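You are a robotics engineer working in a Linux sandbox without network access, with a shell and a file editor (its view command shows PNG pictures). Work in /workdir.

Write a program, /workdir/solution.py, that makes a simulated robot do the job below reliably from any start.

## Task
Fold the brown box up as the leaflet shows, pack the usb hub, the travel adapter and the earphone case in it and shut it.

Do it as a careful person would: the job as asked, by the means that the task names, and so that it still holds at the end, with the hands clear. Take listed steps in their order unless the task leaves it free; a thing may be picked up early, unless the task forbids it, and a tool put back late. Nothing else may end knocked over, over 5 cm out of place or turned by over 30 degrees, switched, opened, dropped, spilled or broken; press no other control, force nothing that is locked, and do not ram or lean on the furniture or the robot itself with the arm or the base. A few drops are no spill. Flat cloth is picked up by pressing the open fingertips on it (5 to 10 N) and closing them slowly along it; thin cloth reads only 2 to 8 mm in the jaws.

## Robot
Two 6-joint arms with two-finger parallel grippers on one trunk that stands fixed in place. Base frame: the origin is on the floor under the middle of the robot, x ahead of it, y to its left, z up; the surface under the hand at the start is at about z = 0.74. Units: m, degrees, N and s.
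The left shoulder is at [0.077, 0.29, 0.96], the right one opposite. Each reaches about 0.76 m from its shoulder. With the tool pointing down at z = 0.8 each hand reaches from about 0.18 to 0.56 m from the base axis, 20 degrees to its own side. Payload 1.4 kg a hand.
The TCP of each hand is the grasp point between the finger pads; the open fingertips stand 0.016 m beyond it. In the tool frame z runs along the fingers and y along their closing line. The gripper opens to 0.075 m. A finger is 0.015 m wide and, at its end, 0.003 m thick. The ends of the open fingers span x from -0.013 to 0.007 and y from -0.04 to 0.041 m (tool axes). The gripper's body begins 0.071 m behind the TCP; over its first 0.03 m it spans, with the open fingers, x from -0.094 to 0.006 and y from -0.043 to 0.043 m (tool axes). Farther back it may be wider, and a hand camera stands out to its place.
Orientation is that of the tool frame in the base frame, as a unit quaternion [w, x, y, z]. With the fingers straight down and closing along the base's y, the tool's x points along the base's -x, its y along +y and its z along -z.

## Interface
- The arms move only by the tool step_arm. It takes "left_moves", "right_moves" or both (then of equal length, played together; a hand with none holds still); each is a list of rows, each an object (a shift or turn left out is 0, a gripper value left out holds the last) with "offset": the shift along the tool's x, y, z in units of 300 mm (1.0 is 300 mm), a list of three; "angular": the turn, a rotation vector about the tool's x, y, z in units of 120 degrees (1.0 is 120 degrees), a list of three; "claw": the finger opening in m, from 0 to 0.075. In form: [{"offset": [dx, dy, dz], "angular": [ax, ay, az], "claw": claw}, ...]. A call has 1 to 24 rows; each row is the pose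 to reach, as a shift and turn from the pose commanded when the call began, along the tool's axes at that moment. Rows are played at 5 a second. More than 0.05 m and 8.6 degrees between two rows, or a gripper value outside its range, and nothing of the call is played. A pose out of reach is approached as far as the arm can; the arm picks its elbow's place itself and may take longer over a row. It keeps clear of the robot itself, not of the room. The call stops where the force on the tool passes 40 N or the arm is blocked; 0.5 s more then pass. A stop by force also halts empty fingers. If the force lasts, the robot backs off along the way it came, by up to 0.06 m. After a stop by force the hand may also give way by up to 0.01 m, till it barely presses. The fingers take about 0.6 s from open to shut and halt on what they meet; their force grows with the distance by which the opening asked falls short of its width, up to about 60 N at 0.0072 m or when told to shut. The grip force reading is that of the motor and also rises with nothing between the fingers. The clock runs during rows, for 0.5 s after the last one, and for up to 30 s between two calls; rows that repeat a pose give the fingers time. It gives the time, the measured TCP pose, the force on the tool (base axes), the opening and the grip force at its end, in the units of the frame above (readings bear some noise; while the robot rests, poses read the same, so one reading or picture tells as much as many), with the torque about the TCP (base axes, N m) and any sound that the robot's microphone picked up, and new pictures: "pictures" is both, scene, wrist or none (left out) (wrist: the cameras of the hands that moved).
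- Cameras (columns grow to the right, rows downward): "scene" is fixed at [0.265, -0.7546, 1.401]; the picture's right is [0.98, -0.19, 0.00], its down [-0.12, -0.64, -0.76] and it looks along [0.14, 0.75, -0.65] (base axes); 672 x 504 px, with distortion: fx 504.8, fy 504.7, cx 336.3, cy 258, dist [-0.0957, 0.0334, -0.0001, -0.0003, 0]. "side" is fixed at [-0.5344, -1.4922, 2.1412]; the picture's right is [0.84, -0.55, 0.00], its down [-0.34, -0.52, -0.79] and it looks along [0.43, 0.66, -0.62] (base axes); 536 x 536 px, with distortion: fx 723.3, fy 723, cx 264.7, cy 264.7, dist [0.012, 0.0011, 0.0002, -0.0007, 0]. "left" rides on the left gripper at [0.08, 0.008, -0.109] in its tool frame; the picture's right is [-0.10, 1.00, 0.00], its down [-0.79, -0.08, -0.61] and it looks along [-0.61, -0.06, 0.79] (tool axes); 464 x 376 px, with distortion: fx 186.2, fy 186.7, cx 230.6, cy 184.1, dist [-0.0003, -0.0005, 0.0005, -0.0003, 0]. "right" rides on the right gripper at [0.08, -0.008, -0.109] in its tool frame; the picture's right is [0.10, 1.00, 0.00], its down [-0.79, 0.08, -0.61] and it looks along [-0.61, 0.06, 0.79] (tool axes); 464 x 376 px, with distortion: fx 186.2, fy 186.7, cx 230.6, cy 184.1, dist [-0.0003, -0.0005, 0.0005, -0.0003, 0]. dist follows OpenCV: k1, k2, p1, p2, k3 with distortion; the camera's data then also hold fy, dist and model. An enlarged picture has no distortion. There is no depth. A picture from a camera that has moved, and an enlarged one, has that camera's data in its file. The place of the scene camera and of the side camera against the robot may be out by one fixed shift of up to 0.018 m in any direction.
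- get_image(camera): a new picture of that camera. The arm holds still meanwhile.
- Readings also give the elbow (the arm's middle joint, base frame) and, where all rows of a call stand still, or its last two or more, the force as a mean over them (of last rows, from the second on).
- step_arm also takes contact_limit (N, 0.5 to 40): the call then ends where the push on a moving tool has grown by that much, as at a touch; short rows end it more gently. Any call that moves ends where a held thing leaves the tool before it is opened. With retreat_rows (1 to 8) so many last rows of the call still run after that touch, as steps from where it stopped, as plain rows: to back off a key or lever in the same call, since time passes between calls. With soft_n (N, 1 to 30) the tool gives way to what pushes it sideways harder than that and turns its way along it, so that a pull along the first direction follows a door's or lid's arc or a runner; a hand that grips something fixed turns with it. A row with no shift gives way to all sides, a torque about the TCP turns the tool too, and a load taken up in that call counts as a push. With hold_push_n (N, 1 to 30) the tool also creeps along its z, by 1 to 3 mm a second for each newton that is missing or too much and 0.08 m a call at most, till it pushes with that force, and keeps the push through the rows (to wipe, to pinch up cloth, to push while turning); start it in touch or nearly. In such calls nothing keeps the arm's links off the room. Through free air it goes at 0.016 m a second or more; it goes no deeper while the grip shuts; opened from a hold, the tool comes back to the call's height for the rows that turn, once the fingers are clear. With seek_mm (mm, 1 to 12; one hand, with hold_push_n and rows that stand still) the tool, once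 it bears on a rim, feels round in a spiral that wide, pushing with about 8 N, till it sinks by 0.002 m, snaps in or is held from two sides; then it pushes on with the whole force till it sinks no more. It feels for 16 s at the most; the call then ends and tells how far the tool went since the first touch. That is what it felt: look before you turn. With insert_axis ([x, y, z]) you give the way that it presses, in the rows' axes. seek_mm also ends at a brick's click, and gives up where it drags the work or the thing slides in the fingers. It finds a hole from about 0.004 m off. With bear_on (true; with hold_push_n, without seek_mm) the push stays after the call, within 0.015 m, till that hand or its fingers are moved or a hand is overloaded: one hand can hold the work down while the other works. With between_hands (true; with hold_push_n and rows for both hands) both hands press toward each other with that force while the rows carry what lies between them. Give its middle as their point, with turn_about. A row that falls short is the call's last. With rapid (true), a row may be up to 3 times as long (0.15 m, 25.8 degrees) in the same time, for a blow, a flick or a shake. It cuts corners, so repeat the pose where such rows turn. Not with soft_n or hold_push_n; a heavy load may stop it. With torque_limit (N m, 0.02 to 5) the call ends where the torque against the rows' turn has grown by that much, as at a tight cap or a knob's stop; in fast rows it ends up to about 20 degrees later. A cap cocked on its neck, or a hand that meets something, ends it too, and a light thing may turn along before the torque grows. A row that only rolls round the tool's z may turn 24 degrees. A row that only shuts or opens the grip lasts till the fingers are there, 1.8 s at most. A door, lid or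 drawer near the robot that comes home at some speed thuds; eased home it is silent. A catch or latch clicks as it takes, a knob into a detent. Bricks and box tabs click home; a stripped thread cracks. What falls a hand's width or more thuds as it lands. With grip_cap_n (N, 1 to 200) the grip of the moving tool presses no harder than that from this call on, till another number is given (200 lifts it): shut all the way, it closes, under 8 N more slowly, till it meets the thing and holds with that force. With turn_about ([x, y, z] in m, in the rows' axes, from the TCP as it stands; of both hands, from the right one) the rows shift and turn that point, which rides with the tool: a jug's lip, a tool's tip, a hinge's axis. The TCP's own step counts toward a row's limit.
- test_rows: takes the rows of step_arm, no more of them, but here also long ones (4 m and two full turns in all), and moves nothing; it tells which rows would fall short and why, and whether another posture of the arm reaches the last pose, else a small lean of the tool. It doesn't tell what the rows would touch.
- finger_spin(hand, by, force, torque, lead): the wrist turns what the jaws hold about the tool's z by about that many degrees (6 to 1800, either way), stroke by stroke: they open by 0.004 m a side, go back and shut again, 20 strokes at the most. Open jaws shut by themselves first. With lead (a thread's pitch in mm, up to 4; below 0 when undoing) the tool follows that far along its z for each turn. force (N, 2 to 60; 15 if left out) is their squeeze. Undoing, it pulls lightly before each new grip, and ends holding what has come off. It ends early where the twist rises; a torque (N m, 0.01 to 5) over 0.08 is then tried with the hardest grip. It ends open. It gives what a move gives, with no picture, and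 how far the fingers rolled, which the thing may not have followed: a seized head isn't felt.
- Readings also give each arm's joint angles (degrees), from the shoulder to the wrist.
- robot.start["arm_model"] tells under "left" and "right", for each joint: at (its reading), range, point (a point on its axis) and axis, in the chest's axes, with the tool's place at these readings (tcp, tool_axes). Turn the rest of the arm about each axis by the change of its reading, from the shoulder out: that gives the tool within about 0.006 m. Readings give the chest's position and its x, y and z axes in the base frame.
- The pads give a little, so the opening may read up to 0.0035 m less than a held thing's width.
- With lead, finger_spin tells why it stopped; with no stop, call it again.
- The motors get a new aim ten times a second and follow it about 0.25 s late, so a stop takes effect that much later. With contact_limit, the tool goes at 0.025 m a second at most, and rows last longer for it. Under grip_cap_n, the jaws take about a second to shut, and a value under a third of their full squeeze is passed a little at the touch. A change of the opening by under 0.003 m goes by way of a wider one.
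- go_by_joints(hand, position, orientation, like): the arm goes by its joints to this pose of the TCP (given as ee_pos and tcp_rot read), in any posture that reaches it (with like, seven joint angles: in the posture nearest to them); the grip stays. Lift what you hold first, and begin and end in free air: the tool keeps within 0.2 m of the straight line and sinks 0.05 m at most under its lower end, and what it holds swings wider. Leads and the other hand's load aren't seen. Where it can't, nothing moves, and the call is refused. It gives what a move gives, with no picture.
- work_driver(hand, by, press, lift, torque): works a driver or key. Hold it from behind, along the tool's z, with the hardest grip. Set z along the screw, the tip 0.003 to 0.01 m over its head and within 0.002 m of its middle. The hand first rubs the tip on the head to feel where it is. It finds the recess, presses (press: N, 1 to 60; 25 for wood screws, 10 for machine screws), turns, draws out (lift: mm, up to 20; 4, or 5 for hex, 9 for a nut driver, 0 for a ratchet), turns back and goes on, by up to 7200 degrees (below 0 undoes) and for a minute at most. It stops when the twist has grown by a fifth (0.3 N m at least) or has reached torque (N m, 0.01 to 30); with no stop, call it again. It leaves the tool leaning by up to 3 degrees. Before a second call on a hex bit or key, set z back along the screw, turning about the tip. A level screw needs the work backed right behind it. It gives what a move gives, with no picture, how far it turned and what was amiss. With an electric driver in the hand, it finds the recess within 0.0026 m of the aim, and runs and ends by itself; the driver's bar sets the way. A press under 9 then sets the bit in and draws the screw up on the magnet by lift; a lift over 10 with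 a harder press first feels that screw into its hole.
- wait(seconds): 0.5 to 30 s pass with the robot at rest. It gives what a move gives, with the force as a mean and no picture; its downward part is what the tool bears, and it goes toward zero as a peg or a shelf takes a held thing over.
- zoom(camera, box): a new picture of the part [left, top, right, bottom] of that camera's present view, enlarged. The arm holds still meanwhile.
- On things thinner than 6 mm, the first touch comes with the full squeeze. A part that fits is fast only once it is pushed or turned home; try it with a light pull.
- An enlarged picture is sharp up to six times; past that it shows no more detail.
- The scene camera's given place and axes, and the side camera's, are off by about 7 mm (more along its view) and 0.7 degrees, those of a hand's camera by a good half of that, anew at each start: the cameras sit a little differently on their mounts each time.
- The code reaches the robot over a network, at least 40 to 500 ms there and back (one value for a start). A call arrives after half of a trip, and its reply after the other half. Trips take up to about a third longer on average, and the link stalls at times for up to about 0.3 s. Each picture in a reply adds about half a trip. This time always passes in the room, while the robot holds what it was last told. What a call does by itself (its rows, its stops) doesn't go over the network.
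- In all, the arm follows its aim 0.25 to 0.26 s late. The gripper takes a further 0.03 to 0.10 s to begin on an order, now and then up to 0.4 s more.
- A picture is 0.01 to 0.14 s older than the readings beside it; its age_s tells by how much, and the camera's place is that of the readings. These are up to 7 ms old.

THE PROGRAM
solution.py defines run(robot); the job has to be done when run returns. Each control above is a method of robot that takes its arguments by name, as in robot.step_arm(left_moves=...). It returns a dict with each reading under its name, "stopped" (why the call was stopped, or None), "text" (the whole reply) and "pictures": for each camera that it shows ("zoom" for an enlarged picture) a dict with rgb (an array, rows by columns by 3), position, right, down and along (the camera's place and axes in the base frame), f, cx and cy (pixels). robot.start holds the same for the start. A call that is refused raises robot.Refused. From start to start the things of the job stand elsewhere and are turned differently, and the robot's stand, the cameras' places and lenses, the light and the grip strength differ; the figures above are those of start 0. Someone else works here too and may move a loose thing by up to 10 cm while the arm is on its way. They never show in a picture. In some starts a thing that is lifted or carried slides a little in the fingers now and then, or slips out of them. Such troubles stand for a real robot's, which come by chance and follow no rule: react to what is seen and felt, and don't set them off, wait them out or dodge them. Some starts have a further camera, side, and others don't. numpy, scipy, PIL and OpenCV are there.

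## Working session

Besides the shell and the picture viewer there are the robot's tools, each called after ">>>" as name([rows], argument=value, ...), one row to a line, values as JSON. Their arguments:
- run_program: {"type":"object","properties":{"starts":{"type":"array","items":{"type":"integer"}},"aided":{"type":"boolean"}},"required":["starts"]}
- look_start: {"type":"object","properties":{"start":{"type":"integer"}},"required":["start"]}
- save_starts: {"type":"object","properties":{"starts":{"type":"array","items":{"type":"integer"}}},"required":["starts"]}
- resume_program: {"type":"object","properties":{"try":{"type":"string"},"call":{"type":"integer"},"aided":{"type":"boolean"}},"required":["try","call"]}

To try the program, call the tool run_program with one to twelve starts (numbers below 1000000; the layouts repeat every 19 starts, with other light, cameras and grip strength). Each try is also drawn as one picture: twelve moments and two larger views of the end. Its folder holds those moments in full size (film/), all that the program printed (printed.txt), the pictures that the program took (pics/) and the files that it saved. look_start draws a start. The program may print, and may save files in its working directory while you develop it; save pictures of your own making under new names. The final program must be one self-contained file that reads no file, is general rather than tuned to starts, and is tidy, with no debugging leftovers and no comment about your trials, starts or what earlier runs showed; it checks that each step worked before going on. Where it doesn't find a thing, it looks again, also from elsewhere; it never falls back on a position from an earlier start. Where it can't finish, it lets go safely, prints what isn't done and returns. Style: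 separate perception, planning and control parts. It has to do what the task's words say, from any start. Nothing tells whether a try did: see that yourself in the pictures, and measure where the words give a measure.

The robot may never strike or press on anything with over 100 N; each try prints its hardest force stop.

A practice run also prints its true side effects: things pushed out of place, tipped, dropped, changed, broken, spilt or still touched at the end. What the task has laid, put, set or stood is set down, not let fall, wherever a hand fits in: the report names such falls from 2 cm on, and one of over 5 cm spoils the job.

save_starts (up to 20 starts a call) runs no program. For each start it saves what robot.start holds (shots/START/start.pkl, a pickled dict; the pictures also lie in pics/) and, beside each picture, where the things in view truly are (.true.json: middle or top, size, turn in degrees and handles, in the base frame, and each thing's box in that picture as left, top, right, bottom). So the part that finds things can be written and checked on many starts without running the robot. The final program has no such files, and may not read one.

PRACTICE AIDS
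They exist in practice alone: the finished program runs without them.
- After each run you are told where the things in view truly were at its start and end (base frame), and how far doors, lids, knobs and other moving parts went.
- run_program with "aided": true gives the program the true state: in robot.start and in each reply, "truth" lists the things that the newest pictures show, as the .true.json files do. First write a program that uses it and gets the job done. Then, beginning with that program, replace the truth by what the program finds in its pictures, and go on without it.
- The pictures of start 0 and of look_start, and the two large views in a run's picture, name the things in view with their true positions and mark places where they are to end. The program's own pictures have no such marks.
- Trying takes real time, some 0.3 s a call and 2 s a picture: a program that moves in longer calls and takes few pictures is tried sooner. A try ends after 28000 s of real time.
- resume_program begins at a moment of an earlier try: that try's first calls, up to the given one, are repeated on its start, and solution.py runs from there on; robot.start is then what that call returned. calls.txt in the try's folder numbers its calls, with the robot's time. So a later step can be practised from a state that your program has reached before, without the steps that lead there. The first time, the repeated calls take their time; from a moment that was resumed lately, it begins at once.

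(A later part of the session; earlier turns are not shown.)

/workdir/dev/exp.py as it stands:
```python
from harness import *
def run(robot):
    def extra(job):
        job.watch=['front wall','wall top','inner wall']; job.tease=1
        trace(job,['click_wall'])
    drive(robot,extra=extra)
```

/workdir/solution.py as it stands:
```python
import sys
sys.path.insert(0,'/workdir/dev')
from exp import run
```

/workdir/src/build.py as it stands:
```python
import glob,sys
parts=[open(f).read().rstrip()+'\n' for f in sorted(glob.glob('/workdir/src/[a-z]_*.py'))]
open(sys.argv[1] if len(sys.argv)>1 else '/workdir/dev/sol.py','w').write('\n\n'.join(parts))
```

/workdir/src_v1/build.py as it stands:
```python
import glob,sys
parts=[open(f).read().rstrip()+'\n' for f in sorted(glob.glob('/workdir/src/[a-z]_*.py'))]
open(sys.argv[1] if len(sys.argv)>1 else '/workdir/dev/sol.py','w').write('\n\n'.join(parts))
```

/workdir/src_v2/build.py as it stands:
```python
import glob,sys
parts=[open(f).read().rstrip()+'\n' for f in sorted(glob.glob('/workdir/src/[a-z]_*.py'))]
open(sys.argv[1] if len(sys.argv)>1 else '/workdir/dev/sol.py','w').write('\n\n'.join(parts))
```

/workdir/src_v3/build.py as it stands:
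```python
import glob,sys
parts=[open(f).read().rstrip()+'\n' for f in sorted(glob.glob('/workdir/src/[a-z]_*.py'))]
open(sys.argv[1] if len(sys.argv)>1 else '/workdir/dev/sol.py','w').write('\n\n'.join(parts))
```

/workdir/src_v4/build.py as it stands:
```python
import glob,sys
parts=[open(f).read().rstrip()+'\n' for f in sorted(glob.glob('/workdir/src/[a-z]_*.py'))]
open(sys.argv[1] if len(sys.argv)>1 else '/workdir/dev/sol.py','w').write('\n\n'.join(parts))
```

```bash
cd /workdir; python src/build.py /workdir/solution.py; cp solution.py solution_v2.py; python dev/rep.py 103 | cut -c1-190; for s in 45 49 52 53 54 55 56 57 58 60 61 63; do echo "== $s"; sed -n '/TEASE$/,/STEP 16/p' runs/103_start$s/log.txt | grep -E "now|TEASED|LET" | sed 's/^\[[0-9 ]*\] *//; s/now //; s/\[.*\] //' | tr '\n' ' ' | cut -c1-260; echo; done
```

```text
103_start45 t 1748 n 742 END 1mmmmd 3BxBb 4bBss 5dbBss 6d 10cc 11BBs 12bbBs 13bBBs 15mFmmmmmFm | last 17
103_start49 t 1886 n 796 END 1mmmmd 3BBB 4bBsss 5ddbBss 6d 7d 10cc 11BBss 12bbss 13bBBs 15mFmFmmmm | last 17
103_start52 t 1679 n 781 END 1mmmmmdd 3BB 4bBsss 5ddbBss 6d 10cc 11Bs 12bbBs 13bbBBs 15mFmmmmFm | last 17
      7@386 left hand out of reach, approached as far as the arm can: row 1 (row 1: the 
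      9@431 left hand out of reach, approached as far as the arm can: row 1 (row 1: the 
103_start53 t 1551 n 752 END 1mmd 3BBb 4bBsss 5ddbBsss 6d 10cc 11Bs 12bBs 13bbBBs 15mFmFmmmm | last 17
103_start54 t 1911 n 772 END 1mmmmdd 3BB 4bBss 5dbBsss 6d 10cc 11Bs 12bbbBBs 13bBBs 14d 15mFmmFmmmFm | last 17
103_start55 t 1618 n 786 END 1mm!Fmd 3BBB 4dbBss 5dxbxxBss 6d 10cc 11Bs 12bbbBs 13bBBss 15mFmFmmmm | last 17
      1@51 send grip move_item row:  stopped in row 1 (left hand): the force on the tool passed its limit 
103_start56 t 1655 n 814 END 1mmmd 3BBB 4bbBss 5dddxbbBBsss 6d 10cc 11Bs 12bbBBss 13bBBs 15mFmFmmmm | last 17
103_start57 t 1784 n 742 END 1mmmmd 3BxB 4bbBss 5dbBss 6d 10cc 11Bs 12bBs 13bBBs 14d 15mFmFmm!Fmmm | last 17
      15@666 send play follow f:  stopped in row 8 (left hand): the held thing left the tool; the comma
103_start58 t 1542 n 741 END 1mmmd 3BB 4bBsss 5ddbBss 6d 10cc 11BBs 12bbBs 13bBBs 15mFmFmmmm | last 17
103_start60 t 1829 n 840 END 1mmmdd 3BBb 4bbBss 5ddxbBsssss 6d 8d 10cc 11Bs 12bbbbbbBs 13bBBs 15mmFmFmmm | last 17
103_start61 t 1702 n 809 END 1mmmmd 3BBB 4bBsss 5ddbbBss 6d 10dcc 11Bs 12bbBss 13bBBs 15mFmFmFmmmm | last 17
103_start63 t 1622 n 737 END 1mmmmddd 3BBB 4bbBss 5dbbss 6d 10cc 11Bs 12bBs 13bBBs 14d 15mFmFmmmm | last 17
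== 45
ear (228 376 82 z12) TEASED usb (380 27 -180 z12) tra (424 97 -89 z17) usb (392 27 -180 z12) tra (424 92 -88 z17) ear (298 339 84 z12) ear (355 86 1 z15) 

== 49
usb (280 380 4 z9) usb (261 380 6 z9) TEASED usb (376 249 -1 z9) usb (387 22 -2 z12) tra (425 85 88 z17) ear (360 87 -4 z15) 

== 52
ear (233 298 81 z12) TEASED usb (396 -14 178 z12) tra (433 51 -93 z17) tra (442 50 -1 z17) ear (320 294 84 z12) ear (365 47 -2 z15) 

== 53
tra (293 404 -162 z14) tra (234 407 -158 z14) TEASED usb (380 35 -5 z12) tra (343 413 -161 z14) tra (419 93 87 z17) ear (355 96 177 z15) 

== 54
ear (233 317 75 z12) TEASED usb (398 -17 -180 z12) tra (315 323 -177 z14) tra (432 55 90 z17) tra (431 44 91 z17) ear (318 319 75 z12) ear (367 43 0 z15) 

== 55
tra (271 421 -154 z14) tra (216 423 -150 z14) TEASED usb (375 24 -3 z12) tra (322 418 -169 z14) tra (409 88 87 z17) ear (341 89 -2 z15) 

== 56
tra (289 332 2 z14) tra (231 334 -1 z14) TEASED usb (380 25 -4 z12) tra (368 309 1 z14) tra (420 92 -95 z17) ear (361 89 -5 z15) 

== 57
tra (287 302 180 z14) tra (227 303 174 z14) TEASED usb (396 -18 -3 z12) MSG stopped in row 8 (left hand): the held thing left the tool; the commanded pose is the measured one LET GO  line 1266, in send <-  line 1274, in play <-  line 1299, in follow <-  line 9

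== 58
ear (300 307 179 z12) ear (236 308 -179 z12) TEASED usb (391 6 176 z12) tra (428 68 -4 z17) ear (370 298 179 z12) ear (359 69 178 z15) 

== 60
tra (451 489 -179 z14) tra (361 486 179 z14) tra (282 487 172 z14) TEASED usb (395 32 178 z12) tra (422 95 -3 z17) ear (361 97 -2 z15) 

== 61
tra (288 316 2 z14) tra (231 316 4 z14) TEASED usb (572 366 -167 z9) usb (385 21 177 z12) tra (373 296 -2 z14) tra (427 83 -93 z17) ear (364 83 -2 z15) 

== 63
tra (291 329 2 z14) tra (226 329 3 z14) TEASED usb (396 13 -2 z12) tra (371 303 -1 z14) tra (431 81 -90 z17) ear (368 73 -1 z15) 
```

```bash
cd /workdir; cmp solution.py solution_v2.py && echo same; wc -l solution.py; head -40 solution.py
```

```text
same
2002 solution.py
"""Folds a flat mailer blank into a box, packs three items in it and shuts it.

Parts, in this order:
  geometry, arm model, models of the things
  perception  the hand cameras find the blank, each crease's angle, the items and the bare table; the flat blank also
              serves as a target to learn where the fingertips truly are
  planning    where to fold, grasps, places for the items and ways over what stands on the table
  control     moves of the soft arms with a wanted force, looking, carrying, and the single folds
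  the job     the leaflet's steps, each checked and tried again where it has not worked
"""
import re
from collections import namedtuple
from contextlib import suppress
from functools import cache, partial
from itertools import islice, product

import cv2
import numpy as np

HANDS = ("left", "right")
SIDE = {"left": 1, "right": -1}
OTHER = {"left": "right", "right": "left"}
TABLE_Z = 0.74
MM = 0.001


# ---------------------------------------------------------------- geometry

def vec(*a):
    return np.array(a, float)


def unit(v):
    v = np.asarray(v, float)
    return v / np.linalg.norm(v)


def cross(a, b):
    return vec(a[1] * b[2] - a[2] * b[1], a[2] * b[0] - a[0] * b[2], a[0] * b[1] - a[1] * b[0])
```

>>> run_program(starts=[59,62,64,65,66,67,68,71,72,73,74,75])

```text
start 59: the program ran to its end; ended at 1793 s after 775 calls; force stops 0; side effects: none; picture: runs/104_start59/film.png
truly, at the start (base frame, m): brown box middle [0.395, -0.042, 0.741], turned -153.0 degrees; usb hub middle [0.587, 0.229, 0.749], turned 70.0 degrees; brown box inside top [0.396, -0.044, 0.743], turned -153.0 degrees; travel adapter middle [0.602, 0.04, 0.754], turned -133.0 degrees; earphone case middle [0.603, -0.16, 0.754], turned 119.0 degrees; brown box inner wall middle [0.319, 0.109, 0.741], turned to 0.0 degrees (shut 90.0, open 0.0); brown box wall top middle [0.332, 0.084, 0.741], turned to 0.0 degrees (shut 90.0, open 0.0); brown box right side middle [0.299, -0.09, 0.741], turned to 0.0 degrees (shut 90.0, open 0.0); brown box left front ear middle [0.441, 0.106, 0.742], turned to -0.0 degrees (shut 90.0, open 0.0); brown box front wall middle [0.345, 0.058, 0.741], turned to 0.0 degrees (shut 90.0, open 0.0); brown box right back ear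 middle [0.349, -0.19, 0.741], turned to 0.0 degrees (shut 90.0, open 0.0); brown box back wall middle [0.445, -0.143, 0.741], turned to -0.0 degrees (shut 90.0, open 0.0); brown box right front ear middle [0.249, 0.01, 0.741], turned to 0.0 degrees (shut 90.0, open 0.0); brown box left side middle [0.491, 0.005, 0.742], turned to -0.0 degrees (shut 90.0, open 0.0); brown box right lid wing middle [0.408, -0.285, 0.742], turned to -0.0 degrees (shut 90.0, open 0.0); brown box lid middle [0.493, -0.239, 0.742], turned to 0.0 degrees (shut 90.0, open 0.0)
truly, at the end (base frame, m): brown box middle [0.397, 0.021, 0.741], turned -179.0 degrees; usb hub middle [0.389, -0.017, 0.752], turned -180.0 degrees; brown box inside top [0.397, 0.02, 0.743], turned -179.0 degrees; travel adapter middle [0.429, 0.057, 0.757], turned -89.0 degrees; earphone case middle [0.362, 0.045, 0.755], turned 1.0 degrees; brown box wall top middle [0.395, 0.105, 0.793], turned to 85.8 degrees (shut 90.0, open 0.0); brown box right front ear middle [0.342, 0.103, 0.767], turned to 89.6 degrees (shut 90.0, open 0.0); brown box front wall middle [0.395, 0.108, 0.767], turned to 89.5 degrees (shut 90.0, open 0.0); brown box inner wall middle [0.395, 0.101, 0.768], turned to 93.3 degrees (shut 90.0, open 0.0); brown box lid flap middle [0.395, 0.096, 0.765], turned to 85.1 degrees (shut 90.0, open 0.0); brown box right back ear middle [0.345, -0.063, 0.767], turned to 89.7 degrees (shut 90.0, open 0.0); door lever middle [0.089, 0.514, 1.021], turned to -0.0 degrees (shut 0.0, open 40.0); brown box left front ear middle [0.447, 0.106, 0.767], turned to 89.6 degrees (shut 90.0, open 0.0); brown box back wall middle [0.399, -0.066, 0.767], turned to 87.7 degrees (shut 90.0, open 0.0); brown box left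 back ear middle [0.452, -0.061, 0.767], turned to 89.7 degrees (shut 90.0, open 0.0); lattice grid middle [0.412, -0.545, 0.749], turned 0.0 degrees
truly, parts that move: brown box inner wall turns from 90 (shut) to 0 (open) degrees: 0 at the start, 0 to 138.5 on the way, 93.3 at the end; brown box wall top turns from 90 (shut) to 0 (open) degrees: 0 at the start, -0.1 to 88.4 on the way, 85.8 at the end; brown box right side turns from 90 (shut) to 0 (open) degrees: 0 at the start, 0 to 143.4 on the way, 89.7 at the end; brown box left front ear turns from 90 (shut) to 0 (open) degrees: -0 at the start, -21.4 to 143.6 on the way, 89.6 at the end; brown box front wall turns from 90 (shut) to 0 (open) degrees: 0 at the start, -0.2 to 90.6 on the way, 89.5 at the end; brown box right back ear turns from 90 (shut) to 0 (open) degrees: 0 at the start, -19.6 to 156.9 on the way, 89.7 at the end; brown box back wall turns from 90 (shut) to 0 (open) degrees: -0 at the start, -0.7 to 90.5 on the way, 87.7 at the end; brown box right front ear turns from 90 (shut) to 0 (open) degrees: 0 at the start, -19.6 to 150.5 on the way, 89.6 at the end
The box is folded, packed and shut.

start 62: the program ran to its end; ended at 1805 s after 767 calls; force stops 0; side effects: none; picture: runs/104_start62/film.png
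truly, at the start (base frame, m): brown box middle [0.342, -0.063, 0.741], turned -152.0 degrees; usb hub middle [0.523, 0.181, 0.749], turned -92.0 degrees; brown box inside top [0.342, -0.064, 0.743], turned -152.0 degrees; travel adapter middle [0.542, 0.03, 0.754], turned -122.0 degrees; earphone case middle [0.532, -0.227, 0.755], turned -67.0 degrees; brown box right back ear middle [0.299, -0.211, 0.742], turned to 0.0 degrees (shut 90.0, open 0.0); brown box back wall middle [0.394, -0.162, 0.741], turned to -0.0 degrees (shut 90.0, open 0.0); brown box right lid wing middle [0.361, -0.304, 0.741], turned to 0.0 degrees (shut 90.0, open 0.0); brown box lid middle [0.444, -0.256, 0.741], turned to 0.0 degrees (shut 90.0, open 0.0); brown box right side middle [0.247, -0.113, 0.742], turned to -0.0 degrees (shut 90.0, open 0.0); brown box inner wall middle [0.262, 0.087, 0.741], turned to 0.0 degrees (shut 90.0, open 0.0); brown box wall top middle [0.275, 0.062, 0.741], turned to -0.0 degrees (shut 90.0, open 0.0); brown box left back ear middle [0.488, -0.111, 0.741], turned to 0.0 degrees (shut 90.0, open 0.0); brown box front wall middle [0.289, 0.037, 0.741], turned to -0.0 degrees (shut 90.0, open 0.0); brown box left lid wing middle [0.531, -0.214, 0.741], turned to -0.0 degrees (shut 90.0, open 0.0); brown box right front ear middle [0.194, -0.013, 0.742], turned to -0.0 degrees (shut 90.0, open 0.0)
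truly, at the end (base frame, m): brown box middle [0.393, 0.074, 0.741], turned 176.0 degrees; usb hub middle [0.391, 0.035, 0.752], turned 176.0 degrees; brown box inside top [0.393, 0.073, 0.743], turned 176.0 degrees; travel adapter middle [0.43, 0.1, 0.757], turned 86.0 degrees; brown box wall top middle [0.399, 0.157, 0.793], turned to 78.8 degrees (shut 90.0, open 0.0); brown box right front ear middle [0.347, 0.161, 0.767], turned to 89.6 degrees (shut 90.0, open 0.0); brown box front wall middle [0.399, 0.161, 0.767], turned to 89.6 degrees (shut 90.0, open 0.0); brown box inner wall middle [0.399, 0.154, 0.769], turned to 100.2 degrees (shut 90.0, open 0.0); brown box lid flap middle [0.399, 0.15, 0.765], turned to 88.3 degrees (shut 90.0, open 0.0); brown box left front ear middle [0.451, 0.153, 0.767], turned to 89.6 degrees (shut 90.0, open 0.0); lattice grid middle [0.362, -0.495, 0.749], turned 0.0 degrees; brown box right side middle [0.311, 0.08, 0.767], turned to 89.5 degrees (shut 90.0, open 0.0); brown box right lid wing middle [0.315, 0.078, 0.769], turned to 88.0 degrees (shut 90.0, open 0.0); brown box lid middle [0.392, 0.07, 0.789], turned to 92.0 degrees (shut 90.0, open 0.0); brown box left lid wing middle [0.47, 0.066, 0.769], turned to 88.4 degrees (shut 90.0, open 0.0); brown box left side middle [0.474, 0.068, 0.767], turned to 89.5 degrees (shut 90.0, open 0.0)
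truly, parts that move: brown box right back ear turns from 90 (shut) to 0 (open) degrees: 0 at the start, -29.5 to 155.4 on the way, 89.8 at the end; brown box back wall turns from 90 (shut) to 0 (open) degrees: -0 at the start, -0.3 to 90.5 on the way, 90.3 at the end; brown box right lid wing turns from 90 (shut) to 0 (open) degrees: 0 at the start, 0 to 152.2 on the way, 88 at the end; brown box lid turns from 90 (shut) to 0 (open) degrees: 0 at the start, -1.6 to 92 on the way, 92 at the end; brown box right side turns from 90 (shut) to 0 (open) degrees: -0 at the start, -0 to 147.3 on the way, 89.5 at the end; brown box inner wall turns from 90 (shut) to 0 (open) degrees: 0 at the start, 0 to 138.3 on the way, 100.2 at the end; brown box wall top turns from 90 (shut) to 0 (open) degrees: -0 at the start, -0 to 81 on the way, 78.8 at the end; brown box left back ear turns from 90 (shut) to 0 (open) degrees: 0 at the start, -24.2 to 154.6 on the way, 89.8 at the end
The box is folded, packed and shut.

start 64: the program ran to its end; ended at 1717 s after 769 calls; force stops 0; side effects: none; picture: runs/104_start64/film.png
truly, at the start (base frame, m): brown box middle [0.366, 0.018, 0.741], turned 166.0 degrees; usb hub middle [0.527, 0.242, 0.749], turned 126.0 degrees; brown box inside top [0.365, 0.016, 0.743], turned 166.0 degrees; travel adapter middle [0.53, -0.091, 0.754], turned -51.0 degrees; earphone case middle [0.533, -0.241, 0.752], turned -70.0 degrees; brown box lid middle [0.311, -0.195, 0.741], turned to 0.0 degrees (shut 90.0, open 0.0); brown box wall top middle [0.401, 0.155, 0.741], turned to -0.0 degrees (shut 90.0, open 0.0); brown box inner wall middle [0.408, 0.182, 0.741], turned to -0.0 degrees (shut 90.0, open 0.0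); brown box front wall middle [0.394, 0.127, 0.741], turned to -0.0 degrees (shut 90.0, open 0.0); brown box left lid wing middle [0.404, -0.222, 0.741], turned to 0.0 degrees (shut 90.0, open 0.0); brown box right front ear middle [0.29, 0.153, 0.741], turned to -0.0 degrees (shut 90.0, open 0.0); brown box back wall middle [0.338, -0.091, 0.741], turned to -0.0 degrees (shut 90.0, open 0.0); brown box lid flap middle [0.286, -0.294, 0.741], turned to 0.0 degrees (shut 90.0, open 0.0); brown box left back ear middle [0.442, -0.117, 0.741], turned to 0.0 degrees (shut 90.0, open 0.0); brown box right lid wing middle [0.217, -0.174, 0.741], turned to 0.0 degrees (shut 90.0, open 0.0); brown box left front ear middle [0.498, 0.1, 0.741], turned to -0.0 degrees (shut 90.0, open 0.0)
truly, at the end (base frame, m): brown box middle [0.386, 0.058, 0.741], turned 177.0 degrees; brown box inside top [0.386, 0.056, 0.743], turned 177.0 degrees; travel adapter middle [0.417, 0.084, 0.757], turned -95.0 degrees; earphone case middle [0.358, 0.083, 0.755], turned 177.0 degrees; brown box wall top middle [0.39, 0.141, 0.793], turned to 81.8 degrees (shut 90.0, open 0.0); brown box right front ear middle [0.338, 0.144, 0.767], turned to 89.6 degrees (shut 90.0, open 0.0); brown box front wall middle [0.391, 0.145, 0.767], turned to 89.5 degrees (shut 90.0, open 0.0); brown box inner wall middle [0.39, 0.138, 0.768], turned to 97.3 degrees (shut 90.0, open 0.0); brown box lid flap middle [0.39, 0.133, 0.765], turned to 85.2 degrees (shut 90.0, open 0.0); brown box left front ear middle [0.443, 0.138, 0.767], turned to 89.6 degrees (shut 90.0, open 0.0); lattice grid middle [0.362, -0.495, 0.749], turned 0.0 degrees; brown box right side middle [0.305, 0.062, 0.767], turned to 90.0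 degrees (shut 90.0, open 0.0); brown box right lid wing middle [0.309, 0.058, 0.769], turned to 89.3 degrees (shut 90.0, open 0.0); brown box lid middle [0.386, 0.051, 0.789], turned to 94.6 degrees (shut 90.0, open 0.0); brown box right back ear middle [0.329, -0.022, 0.767], turned to 90.1 degrees (shut 90.0, open 0.0); brown box back wall middle [0.381, -0.029, 0.767], turned to 87.7 degrees (shut 90.0, open 0.0)
truly, parts that move: brown box lid turns from 90 (shut) to 0 (open) degrees: 0 at the start, -0.6 to 94.6 on the way, 94.6 at the end; brown box wall top turns from 90 (shut) to 0 (open) degrees: -0 at the start, -0 to 84 on the way, 81.8 at the end; brown box inner wall turns from 90 (shut) to 0 (open) degrees: -0 at the start, -0 to 137.2 on the way, 97.3 at the end; brown box front wall turns from 90 (shut) to 0 (open) degrees: -0 at the start, -0.2 to 90.6 on the way, 89.5 at the end; brown box left lid wing turns from 90 (shut) to 0 (open) degrees: 0 at the start, 0 to 162.6 on the way, 95.1 at the end; brown box right front ear turns from 90 (shut) to 0 (open) degrees: -0 at the start, -61 to 147 on the way, 89.6 at the end; brown box back wall turns from 90 (shut) to 0 (open) degrees: -0 at the start, -0.6 to 90.5 on the way, 87.7 at the end; brown box lid flap turns from 90 (shut) to 0 (open) degrees: 0 at the start, 0 to 112.2 on the way, 85.2 at the end
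The box is folded, packed and shut.

start 65: the program ran to its end; ended at 1735 s after 721 calls; force stops 2, the hardest at 40 N; side effects: none; picture: runs/104_start65/film.png
truly, at the start (base frame, m): brown box middle [0.315, 0.004, 0.741], turned -169.0 degrees; usb hub middle [0.467, 0.342, 0.749], turned 60.0 degrees; brown box inside top [0.315, 0.002, 0.743], turned -169.0 degrees; travel adapter middle [0.531, 0.153, 0.754], turned -97.0 degrees; earphone case middle [0.534, -0.095, 0.752], turned 6.0 degrees; brown box back wall middle [0.335, -0.106, 0.741], turned to -0.0 degrees (shut 90.0, open 0.0); brown box inner wall middle [0.283, 0.171, 0.741], turned to 0.0 degrees (shut 90.0, open 0.0); brown box left front ear middle [0.399, 0.134, 0.741], turned to -0.0 degrees (shut 90.0, open 0.0); brown box wall top middle [0.288, 0.143, 0.741], turned to -0.0 degrees (shut 90.0, open 0.0); brown box front wall middle [0.294, 0.114, 0.741], turned to -0.0 degrees (shut 90.0, open 0.0); brown box right back ear middle [0.23, -0.126, 0.741], turned to 0.0 degrees (shut 90.0, open 0.0); brown box left back ear middle [0.44, -0.086, 0.741], turned to 0.0 degrees (shut 90.0, open 0.0); brown box right side middle [0.209, -0.016, 0.741], turned to -0.0 degrees (shut 90.0, open 0.0); brown box left side middle [0.42, 0.024, 0.741], turned to -0.0 degrees (shut 90.0, open 0.0); brown box lid middle [0.355, -0.211, 0.741], turned to 0.0 degrees (shut 90.0, open 0.0); brown box right lid wing middle [0.261, -0.233, 0.741], turned to 0.0 degrees (shut 90.0, open 0.0)
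truly, at the end (base frame, m): brown box middle [0.389, 0.043, 0.741], turned -179.0 degrees; brown box inside top [0.389, 0.042, 0.743], turned -179.0 degrees; travel adapter middle [0.419, 0.076, 0.757], turned -89.0 degrees; earphone case middle [0.354, 0.067, 0.755], turned 0.0 degrees; brown box wall top middle [0.388, 0.127, 0.793], turned to 87.2 degrees (shut 90.0, open 0.0); brown box right front ear middle [0.335, 0.126, 0.767], turned to 89.6 degrees (shut 90.0, open 0.0); lattice grid middle [0.362, -0.445, 0.749], turned 0.0 degrees; brown box front wall middle [0.388, 0.13, 0.767], turned to 89.4 degrees (shut 90.0, open 0.0); brown box inner wall middle [0.388, 0.123, 0.768], turned to 92.0 degrees (shut 90.0, open 0.0); brown box lid flap middle [0.388, 0.119, 0.765], turned to 85.1 degrees (shut 90.0, open 0.0); brown box left front ear middle [0.44, 0.128, 0.767], turned to 89.6 degrees (shut 90.0, open 0.0); brown box right side middle [0.307, 0.042, 0.767], turned to 89.7 degrees (shut 90.0, open 0.0); brown box right lid wing middle [0.312, 0.038, 0.769], turned to 89.5 degrees (shut 90.0, open 0.0); brown box right back ear middle [0.337, -0.041, 0.767], turned to 89.6 degrees (shut 90.0, open 0.0); brown box lid middle [0.389, 0.036, 0.789], turned to 94.6 degrees (shut 90.0, open 0.0); brown box back wall middle [0.39, -0.044, 0.767], turned to 87.7 degrees (shut 90.0, open 0.0)
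truly, parts that move: brown box back wall turns from 90 (shut) to 0 (open) degrees: -0 at the start, -0.4 to 90.6 on the way, 87.7 at the end; brown box inner wall turns from 90 (shut) to 0 (open) degrees: 0 at the start, 0 to 123.2 on the way, 92 at the end; brown box left front ear turns from 90 (shut) to 0 (open) degrees: -0 at the start, -18.6 to 144.9 on the way, 89.6 at the end; brown box wall top turns from 90 (shut) to 0 (open) degrees: -0 at the start, -0 to 89.4 on the way, 87.2 at the end; brown box front wall turns from 90 (shut) to 0 (open) degrees: -0 at the start, -1.4 to 94.9 on the way, 89.4 at the end; brown box right back ear turns from 90 (shut) to 0 (open) degrees: 0 at the start, -69.1 to 158.3 on the way, 89.6 at the end; brown box left back ear turns from 90 (shut) to 0 (open) degrees: 0 at the start, -18.5 to 157.2 on the way, 89.6 at the end; brown box right side turns from 90 (shut) to 0 (open) degrees: -0 at the start, -0 to 158.1 on the way, 89.7 at the end
The box is folded, packed and shut.

start 66: the program ran to its end; ended at 1717 s after 796 calls; force stops 0; side effects: none; picture: runs/104_start66/film.png
truly, at the start (base frame, m): brown box middle [0.309, 0.004, 0.741], turned 147.0 degrees; usb hub middle [0.525, 0.104, 0.749], turned -177.0 degrees; brown box inside top [0.308, 0.003, 0.743], turned 147.0 degrees; travel adapter middle [0.509, -0.044, 0.754], turned 167.0 degrees; earphone case middle [0.454, -0.265, 0.752], turned 38.0 degrees; brown box front wall middle [0.371, 0.098, 0.741], turned to -0.0 degrees (shut 90.0, open 0.0); brown box left back ear middle [0.337, -0.148, 0.741], turned to 0.0 degrees (shut 90.0, open 0.0); brown box left lid wing middle [0.268, -0.235, 0.741], turned to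 0.0 degrees (shut 90.0, open 0.0); brown box wall top middle [0.387, 0.122, 0.741], turned to -0.0 degrees (shut 90.0, open 0.0); brown box right front ear middle [0.281, 0.157, 0.741], turned to -0.0 degrees (shut 90.0, open 0.0); brown box inner wall middle [0.402, 0.146, 0.741], turned to -0.0 degrees (shut 90.0, open 0.0); brown box right side middle [0.22, 0.063, 0.741], turned to -0.0 degrees (shut 90.0, open 0.0); brown box left front ear middle [0.46, 0.039, 0.741], turned to -0.0 degrees (shut 90.0, open 0.0); brown box back wall middle [0.248, -0.09, 0.741], turned to -0.0 degrees (shut 90.0, open 0.0); brown box lid middle [0.189, -0.179, 0.741], turned to -0.0 degrees (shut 90.0, open 0.0); brown box left side middle [0.399, -0.055, 0.741], turned to -0.0 degrees (shut 90.0, open 0.0)
truly, at the end (base frame, m): brown box middle [0.39, 0.068, 0.741], turned 175.0 degrees; usb hub middle [0.384, 0.032, 0.752], turned 175.0 degrees; brown box inside top [0.389, 0.066, 0.743], turned 175.0 degrees; travel adapter middle [0.421, 0.099, 0.757], turned 85.0 degrees; brown box wall top middle [0.397, 0.151, 0.793], turned to 86.7 degrees (shut 90.0, open 0.0); brown box right front ear middle [0.344, 0.155, 0.767], turned to 89.6 degrees (shut 90.0, open 0.0); brown box front wall middle [0.397, 0.154, 0.767], turned to 89.4 degrees (shut 90.0, open 0.0); brown box inner wall middle [0.396, 0.147, 0.768], turned to 92.5 degrees (shut 90.0, open 0.0); brown box lid flap middle [0.396, 0.143, 0.766], turned to 86.9 degrees (shut 90.0, open 0.0); brown box left front ear middle [0.449, 0.146, 0.767], turned to 89.6 degrees (shut 90.0, open 0.0); lattice grid middle [0.362, -0.495, 0.749], turned 0.0 degrees; brown box right side middle [0.308, 0.075, 0.767], turned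 to 89.5 degrees (shut 90.0, open 0.0); brown box right lid wing middle [0.312, 0.071, 0.77], turned to 89.4 degrees (shut 90.0, open 0.0); brown box lid middle [0.389, 0.062, 0.79], turned to 93.1 degrees (shut 90.0, open 0.0); brown box left lid wing middle [0.467, 0.058, 0.77], turned to 87.9 degrees (shut 90.0, open 0.0); brown box left side middle [0.471, 0.061, 0.767], turned to 89.5 degrees (shut 90.0, open 0.0)
truly, parts that move: brown box front wall turns from 90 (shut) to 0 (open) degrees: -0 at the start, -0.3 to 90.6 on the way, 89.4 at the end; brown box left back ear turns from 90 (shut) to 0 (open) degrees: 0 at the start, -19.2 to 154.1 on the way, 89.8 at the end; brown box left lid wing turns from 90 (shut) to 0 (open) degrees: 0 at the start, 0 to 145.8 on the way, 87.9 at the end; brown box wall top turns from 90 (shut) to 0 (open) degrees: -0 at the start, -0 to 89.1 on the way, 86.7 at the end; brown box right front ear turns from 90 (shut) to 0 (open) degrees: -0 at the start, -30.7 to 150.6 on the way, 89.6 at the end; brown box inner wall turns from 90 (shut) to 0 (open) degrees: -0 at the start, -0.1 to 136.4 on the way, 92.5 at the end; brown box right side turns from 90 (shut) to 0 (open) degrees: -0 at the start, -0 to 147.5 on the way, 89.5 at the end; brown box left front ear turns from 90 (shut) to 0 (open) degrees: -0 at the start, -19.2 to 151.4 on the way, 89.6 at the end
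The box is folded, packed and shut.

start 67: the program ran to its end; ended at 1592 s after 655 calls; force stops 2, the hardest at 40 N; side effects: none; picture: runs/104_start67/film.png
truly, at the start (base frame, m): brown box middle [0.4, 0.048, 0.741], turned -162.0 degrees; usb hub middle [0.598, 0.205, 0.749], turned 95.0 degrees; brown box inside top [0.401, 0.047, 0.743], turned -162.0 degrees; travel adapter middle [0.577, 0.112, 0.754], turned 100.0 degrees; earphone case middle [0.59, -0.058, 0.754], turned -165.0 degrees; brown box right back ear middle [0.333, -0.091, 0.741], turned to 0.0 degrees (shut 90.0, open 0.0); brown box right side middle [0.298, 0.015, 0.741], turned to 0.0 degrees (shut 90.0, open 0.0); brown box back wall middle [0.435, -0.059, 0.741], turned to -0.0 degrees (shut 90.0, open 0.0); brown box right lid wing middle [0.376, -0.193, 0.741], turned to 0.0 degrees (shut 90.0, open 0.0); brown box right front ear middle [0.264, 0.123, 0.741], turned to -0.0 degrees (shut 90.0, open 0.0); brown box lid middle [0.468, -0.161, 0.741], turned to 0.0 degrees (shut 90.0, open 0.0); brown box wall top middle [0.357, 0.183, 0.742], turned to -0.0 degrees (shut 90.0, open 0.0); brown box inner wall middle [0.348, 0.21, 0.742], turned to -0.0 degrees (shut 90.0, open 0.0); brown box front wall middle [0.366, 0.155, 0.742], turned to -0.0 degrees (shut 90.0, open 0.0); brown box left back ear middle [0.536, -0.025, 0.741], turned to -0.0 degrees (shut 90.0, open 0.0); brown box left front ear middle [0.468, 0.188, 0.741], turned to 0.0 degrees (shut 90.0, open 0.0)
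truly, at the end (base frame, m): brown box middle [0.379, 0.058, 0.741], turned 179.0 degrees; usb hub middle [0.598, 0.205, 0.749], turned 95.0 degrees; brown box inside top [0.379, 0.056, 0.743], turned 179.0 degrees; travel adapter middle [0.411, 0.086, 0.757], turned -91.0 degrees; earphone case middle [0.348, 0.081, 0.755], turned 178.0 degrees; brown box lid flap middle [0.376, -0.206, 0.884], turned to 55.0 degrees (shut 90.0, open 0.0); brown box right lid wing middle [0.299, -0.129, 0.835], turned to 88.6 degrees (shut 90.0, open 0.0); brown box lid middle [0.376, -0.138, 0.817], turned to -0.5 degrees (shut 90.0, open 0.0); brown box wall top middle [0.38, 0.141, 0.793], turned to 83.2 degrees (shut 90.0, open 0.0); brown box right front ear middle [0.327, 0.142, 0.768], turned to 89.6 degrees (shut 90.0, open 0.0); lattice grid middle [0.412, -0.395, 0.749], turned 0.0 degrees; brown box left lid wing middle [0.454, -0.131, 0.835], turned to 88.3 degrees (shut 90.0, open 0.0); brown box front wall middle [0.38, 0.144, 0.767], turned to 89.5 degrees (shut 90.0, open 0.0); brown box inner wall middle [0.38, 0.137, 0.768], turned to 96.0 degrees (shut 90.0, open 0.0); brown box left front ear middle [0.433, 0.14, 0.768], turned to 89.6 degrees (shut 90.0, open 0.0); brown box right side middle [0.297, 0.059, 0.767], turned to 88.9 degrees (shut 90.0, open 0.0)
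truly, parts that move: brown box right back ear turns from 90 (shut) to 0 (open) degrees: 0 at the start, -24.3 to 154.9 on the way, 89.7 at the end; brown box right side turns from 90 (shut) to 0 (open) degrees: 0 at the start, 0 to 145 on the way, 88.9 at the end; brown box back wall turns from 90 (shut) to 0 (open) degrees: -0 at the start, -0.3 to 34.9 on the way, 34.9 at the end; brown box right lid wing turns from 90 (shut) to 0 (open) degrees: 0 at the start, 0 to 154.2 on the way, 88.6 at the end; brown box right front ear turns from 90 (shut) to 0 (open) degrees: -0 at the start, -24.3 to 149.4 on the way, 89.6 at the end; brown box lid turns from 90 (shut) to 0 (open) degrees: 0 at the start, -0.7 to 2.6 on the way, -0.5 at the end; brown box wall top turns from 90 (shut) to 0 (open) degrees: -0 at the start, -0 to 85.2 on the way, 83.2 at the end; brown box inner wall turns from 90 (shut) to 0 (open) degrees: -0 at the start, -0 to 137.2 on the way, 96 at the end
Not done: pack the items, shut the lid, take the hands away (there is no way to take the usb hub).

start 68: the program ran to its end; ended at 1656 s after 723 calls; force stops 0; side effects: none; picture: runs/104_start68/film.png
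truly, at the start (base frame, m): brown box middle [0.341, 0.015, 0.741], turned -173.0 degrees; usb hub middle [0.574, 0.154, 0.749], turned -62.0 degrees; brown box inside top [0.341, 0.014, 0.743], turned -173.0 degrees; travel adapter middle [0.476, 0.306, 0.754], turned -91.0 degrees; earphone case middle [0.573, -0.025, 0.752], turned 65.0 degrees; brown box back wall middle [0.354, -0.096, 0.741], turned to -0.0 degrees (shut 90.0, open 0.0); brown box right back ear middle [0.248, -0.108, 0.741], turned to 0.0 degrees (shut 90.0, open 0.0); brown box lid middle [0.367, -0.202, 0.741], turned to 0.0 degrees (shut 90.0, open 0.0); brown box right lid wing middle [0.271, -0.217, 0.741], turned to 0.0 degrees (shut 90.0, open 0.0); brown box right side middle [0.234, 0.003, 0.741], turned to -0.0 degrees (shut 90.0, open 0.0); brown box left back ear middle [0.46, -0.083, 0.741], turned to 0.0 degrees (shut 90.0, open 0.0); brown box left lid wing middle [0.463, -0.194, 0.741], turned to 0.0 degrees (shut 90.0, open 0.0); brown box left side middle [0.447, 0.028, 0.741], turned to -0.0 degrees (shut 90.0, open 0.0); brown box inner wall middle [0.321, 0.184, 0.741], turned to -0.0 degrees (shut 90.0, open 0.0); brown box wall top middle [0.324, 0.156, 0.741], turned to -0.0 degrees (shut 90.0, open 0.0); brown box front wall middle [0.328, 0.127, 0.741], turned to -0.0 degrees (shut 90.0, open 0.0)
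truly, at the end (base frame, m): brown box middle [0.407, 0.049, 0.741], turned 179.0 degrees; usb hub middle [0.4, 0.014, 0.752], turned -2.0 degrees; brown box inside top [0.407, 0.048, 0.743], turned 179.0 degrees; earphone case middle [0.374, 0.073, 0.755], turned -1.0 degrees; brown box wall top middle [0.409, 0.133, 0.793], turned to 86.5 degrees (shut 90.0, open 0.0); brown box right front ear middle [0.357, 0.134, 0.767], turned to 89.6 degrees (shut 90.0, open 0.0); brown box front wall middle [0.409, 0.136, 0.767], turned to 89.4 degrees (shut 90.0, open 0.0); brown box inner wall middle [0.409, 0.129, 0.768], turned to 92.7 degrees (shut 90.0, open 0.0); brown box lid flap middle [0.409, 0.125, 0.765], turned to 85.1 degrees (shut 90.0, open 0.0); brown box left front ear middle [0.462, 0.132, 0.767], turned to 89.6 degrees (shut 90.0, open 0.0); lattice grid middle [0.412, -0.495, 0.749], turned 0.0 degrees; brown box right side middle [0.326, 0.051, 0.767], turned to 89.7 degrees (shut 90.0, open 0.0); brown box right lid wing middle [0.33, 0.047, 0.769], turned to 89.4 degrees (shut 90.0, open 0.0); brown box lid middle [0.407, 0.042, 0.789], turned to 94.6 degrees (shut 90.0, open 0.0); brown box right back ear middle [0.352, -0.033, 0.767], turned to 89.6 degrees (shut 90.0, open 0.0); brown box back wall middle [0.405, -0.038, 0.767], turned to 87.7 degrees (shut 90.0, open 0.0)
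truly, parts that move: brown box back wall turns from 90 (shut) to 0 (open) degrees: -0 at the start, -0.2 to 90.5 on the way, 87.7 at the end; brown box right back ear turns from 90 (shut) to 0 (open) degrees: 0 at the start, -20.4 to 153.4 on the way, 89.6 at the end; brown box lid turns from 90 (shut) to 0 (open) degrees: 0 at the start, -0.6 to 94.6 on the way, 94.6 at the end; brown box right lid wing turns from 90 (shut) to 0 (open) degrees: 0 at the start, 0 to 157.1 on the way, 89.4 at the end; brown box right side turns from 90 (shut) to 0 (open) degrees: -0 at the start, -0 to 143.6 on the way, 89.7 at the end; brown box left back ear turns from 90 (shut) to 0 (open) degrees: 0 at the start, -19.8 to 155.1 on the way, 90.1 at the end; brown box left lid wing turns from 90 (shut) to 0 (open) degrees: 0 at the start, 0 to 151.8 on the way, 88.1 at the end; brown box left side turns from 90 (shut) to 0 (open) degrees: -0 at the start, -0.1 to 143.3 on the way, 89.7 at the end
The box is folded, packed and shut.

start 71: the program ran to its end; ended at 1657 s after 785 calls; force stops 1, the hardest at 40 N; side effects: none; picture: runs/104_start71/film.png
truly, at the start (base frame, m): brown box middle [0.381, 0.022, 0.742], turned -162.0 degrees; usb hub middle [0.549, -0.068, 0.752], turned 108.0 degrees; brown box inside top [0.381, 0.02, 0.743], turned -162.0 degrees; travel adapter middle [0.558, -0.278, 0.756], turned -99.0 degrees; earphone case middle [0.489, -0.25, 0.755], turned 83.0 degrees; brown box front wall middle [0.345, 0.128, 0.742], turned to -0.0 degrees (shut 90.0, open 0.0); brown box right lid wing middle [0.359, -0.22, 0.741], turned to 0.0 degrees (shut 90.0, open 0.0); brown box wall top middle [0.336, 0.156, 0.742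], turned to -0.0 degrees (shut 90.0, open 0.0); brown box right front ear middle [0.244, 0.095, 0.742], turned to -0.0 degrees (shut 90.0, open 0.0); brown box right side middle [0.279, -0.012, 0.742], turned to -0.0 degrees (shut 90.0, open 0.0); brown box inner wall middle [0.327, 0.183, 0.742], turned to -0.0 degrees (shut 90.0, open 0.0); brown box lid flap middle [0.483, -0.283, 0.741], turned to -0.0 degrees (shut 90.0, open 0.0); brown box lid middle [0.45, -0.186, 0.741], turned to -0.0 degrees (shut 90.0, open 0.0); brown box left front ear middle [0.447, 0.163, 0.741], turned to 0.0 degrees (shut 90.0, open 0.0); brown box left side middle [0.482, 0.056, 0.741], turned to -0.0 degrees (shut 90.0, open 0.0); brown box back wall middle [0.416, -0.085, 0.741], turned to -0.0 degrees (shut 90.0, open 0.0)
truly, at the end (base frame, m): brown box middle [0.392, 0.024, 0.741], turned 179.0 degrees; usb hub middle [0.387, -0.013, 0.752], turned 179.0 degrees; brown box inside top [0.392, 0.022, 0.743], turned 179.0 degrees; travel adapter middle [0.421, 0.051, 0.757], turned -91.0 degrees; earphone case middle [0.354, 0.048, 0.755], turned -1.0 degrees; brown box wall top middle [0.394, 0.107, 0.793], turned to 86.3 degrees (shut 90.0, open 0.0); brown box right front ear middle [0.341, 0.109, 0.767], turned to 89.6 degrees (shut 90.0, open 0.0); brown box front wall middle [0.394, 0.111, 0.767], turned to 89.4 degrees (shut 90.0, open 0.0); brown box inner wall middle [0.394, 0.104, 0.768], turned to 92.9 degrees (shut 90.0, open 0.0); brown box lid flap middle [0.393, 0.099, 0.765], turned to 85.1 degrees (shut 90.0, open 0.0); brown box right back ear middle [0.337, -0.058, 0.767], turned to 89.5 degrees (shut 90.0, open 0.0); brown box back wall middle [0.389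, -0.064, 0.767], turned to 87.7 degrees (shut 90.0, open 0.0); lattice grid middle [0.362, -0.545, 0.749], turned 0.0 degrees; brown box left back ear middle [0.443, -0.061, 0.767], turned to 89.5 degrees (shut 90.0, open 0.0); brown box right side middle [0.31, 0.026, 0.767], turned to 89.8 degrees (shut 90.0, open 0.0); brown box right lid wing middle [0.314, 0.021, 0.769], turned to 89.7 degrees (shut 90.0, open 0.0)
truly, parts that move: brown box front wall turns from 90 (shut) to 0 (open) degrees: -0 at the start, -0.4 to 90.6 on the way, 89.4 at the end; brown box right lid wing turns from 90 (shut) to 0 (open) degrees: 0 at the start, 0 to 157.8 on the way, 89.7 at the end; brown box wall top turns from 90 (shut) to 0 (open) degrees: -0 at the start, -0.1 to 89 on the way, 86.3 at the end; brown box right front ear turns from 90 (shut) to 0 (open) degrees: -0 at the start, -27.9 to 146.9 on the way, 89.6 at the end; brown box right side turns from 90 (shut) to 0 (open) degrees: -0 at the start, -0 to 146.7 on the way, 89.8 at the end; brown box inner wall turns from 90 (shut) to 0 (open) degrees: -0 at the start, -0 to 138.1 on the way, 92.9 at the end; brown box lid flap turns from 90 (shut) to 0 (open) degrees: -0 at the start, -0.1 to 110.1 on the way, 85.1 at the end; brown box lid turns from 90 (shut) to 0 (open) degrees: -0 at the start, -2.5 to 94.6 on the way, 94.6 at the end
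The box is folded, packed and shut.

start 72: the program ran to its end; ended at 1603 s after 686 calls; force stops 0; side effects: none; picture: runs/104_start72/film.png
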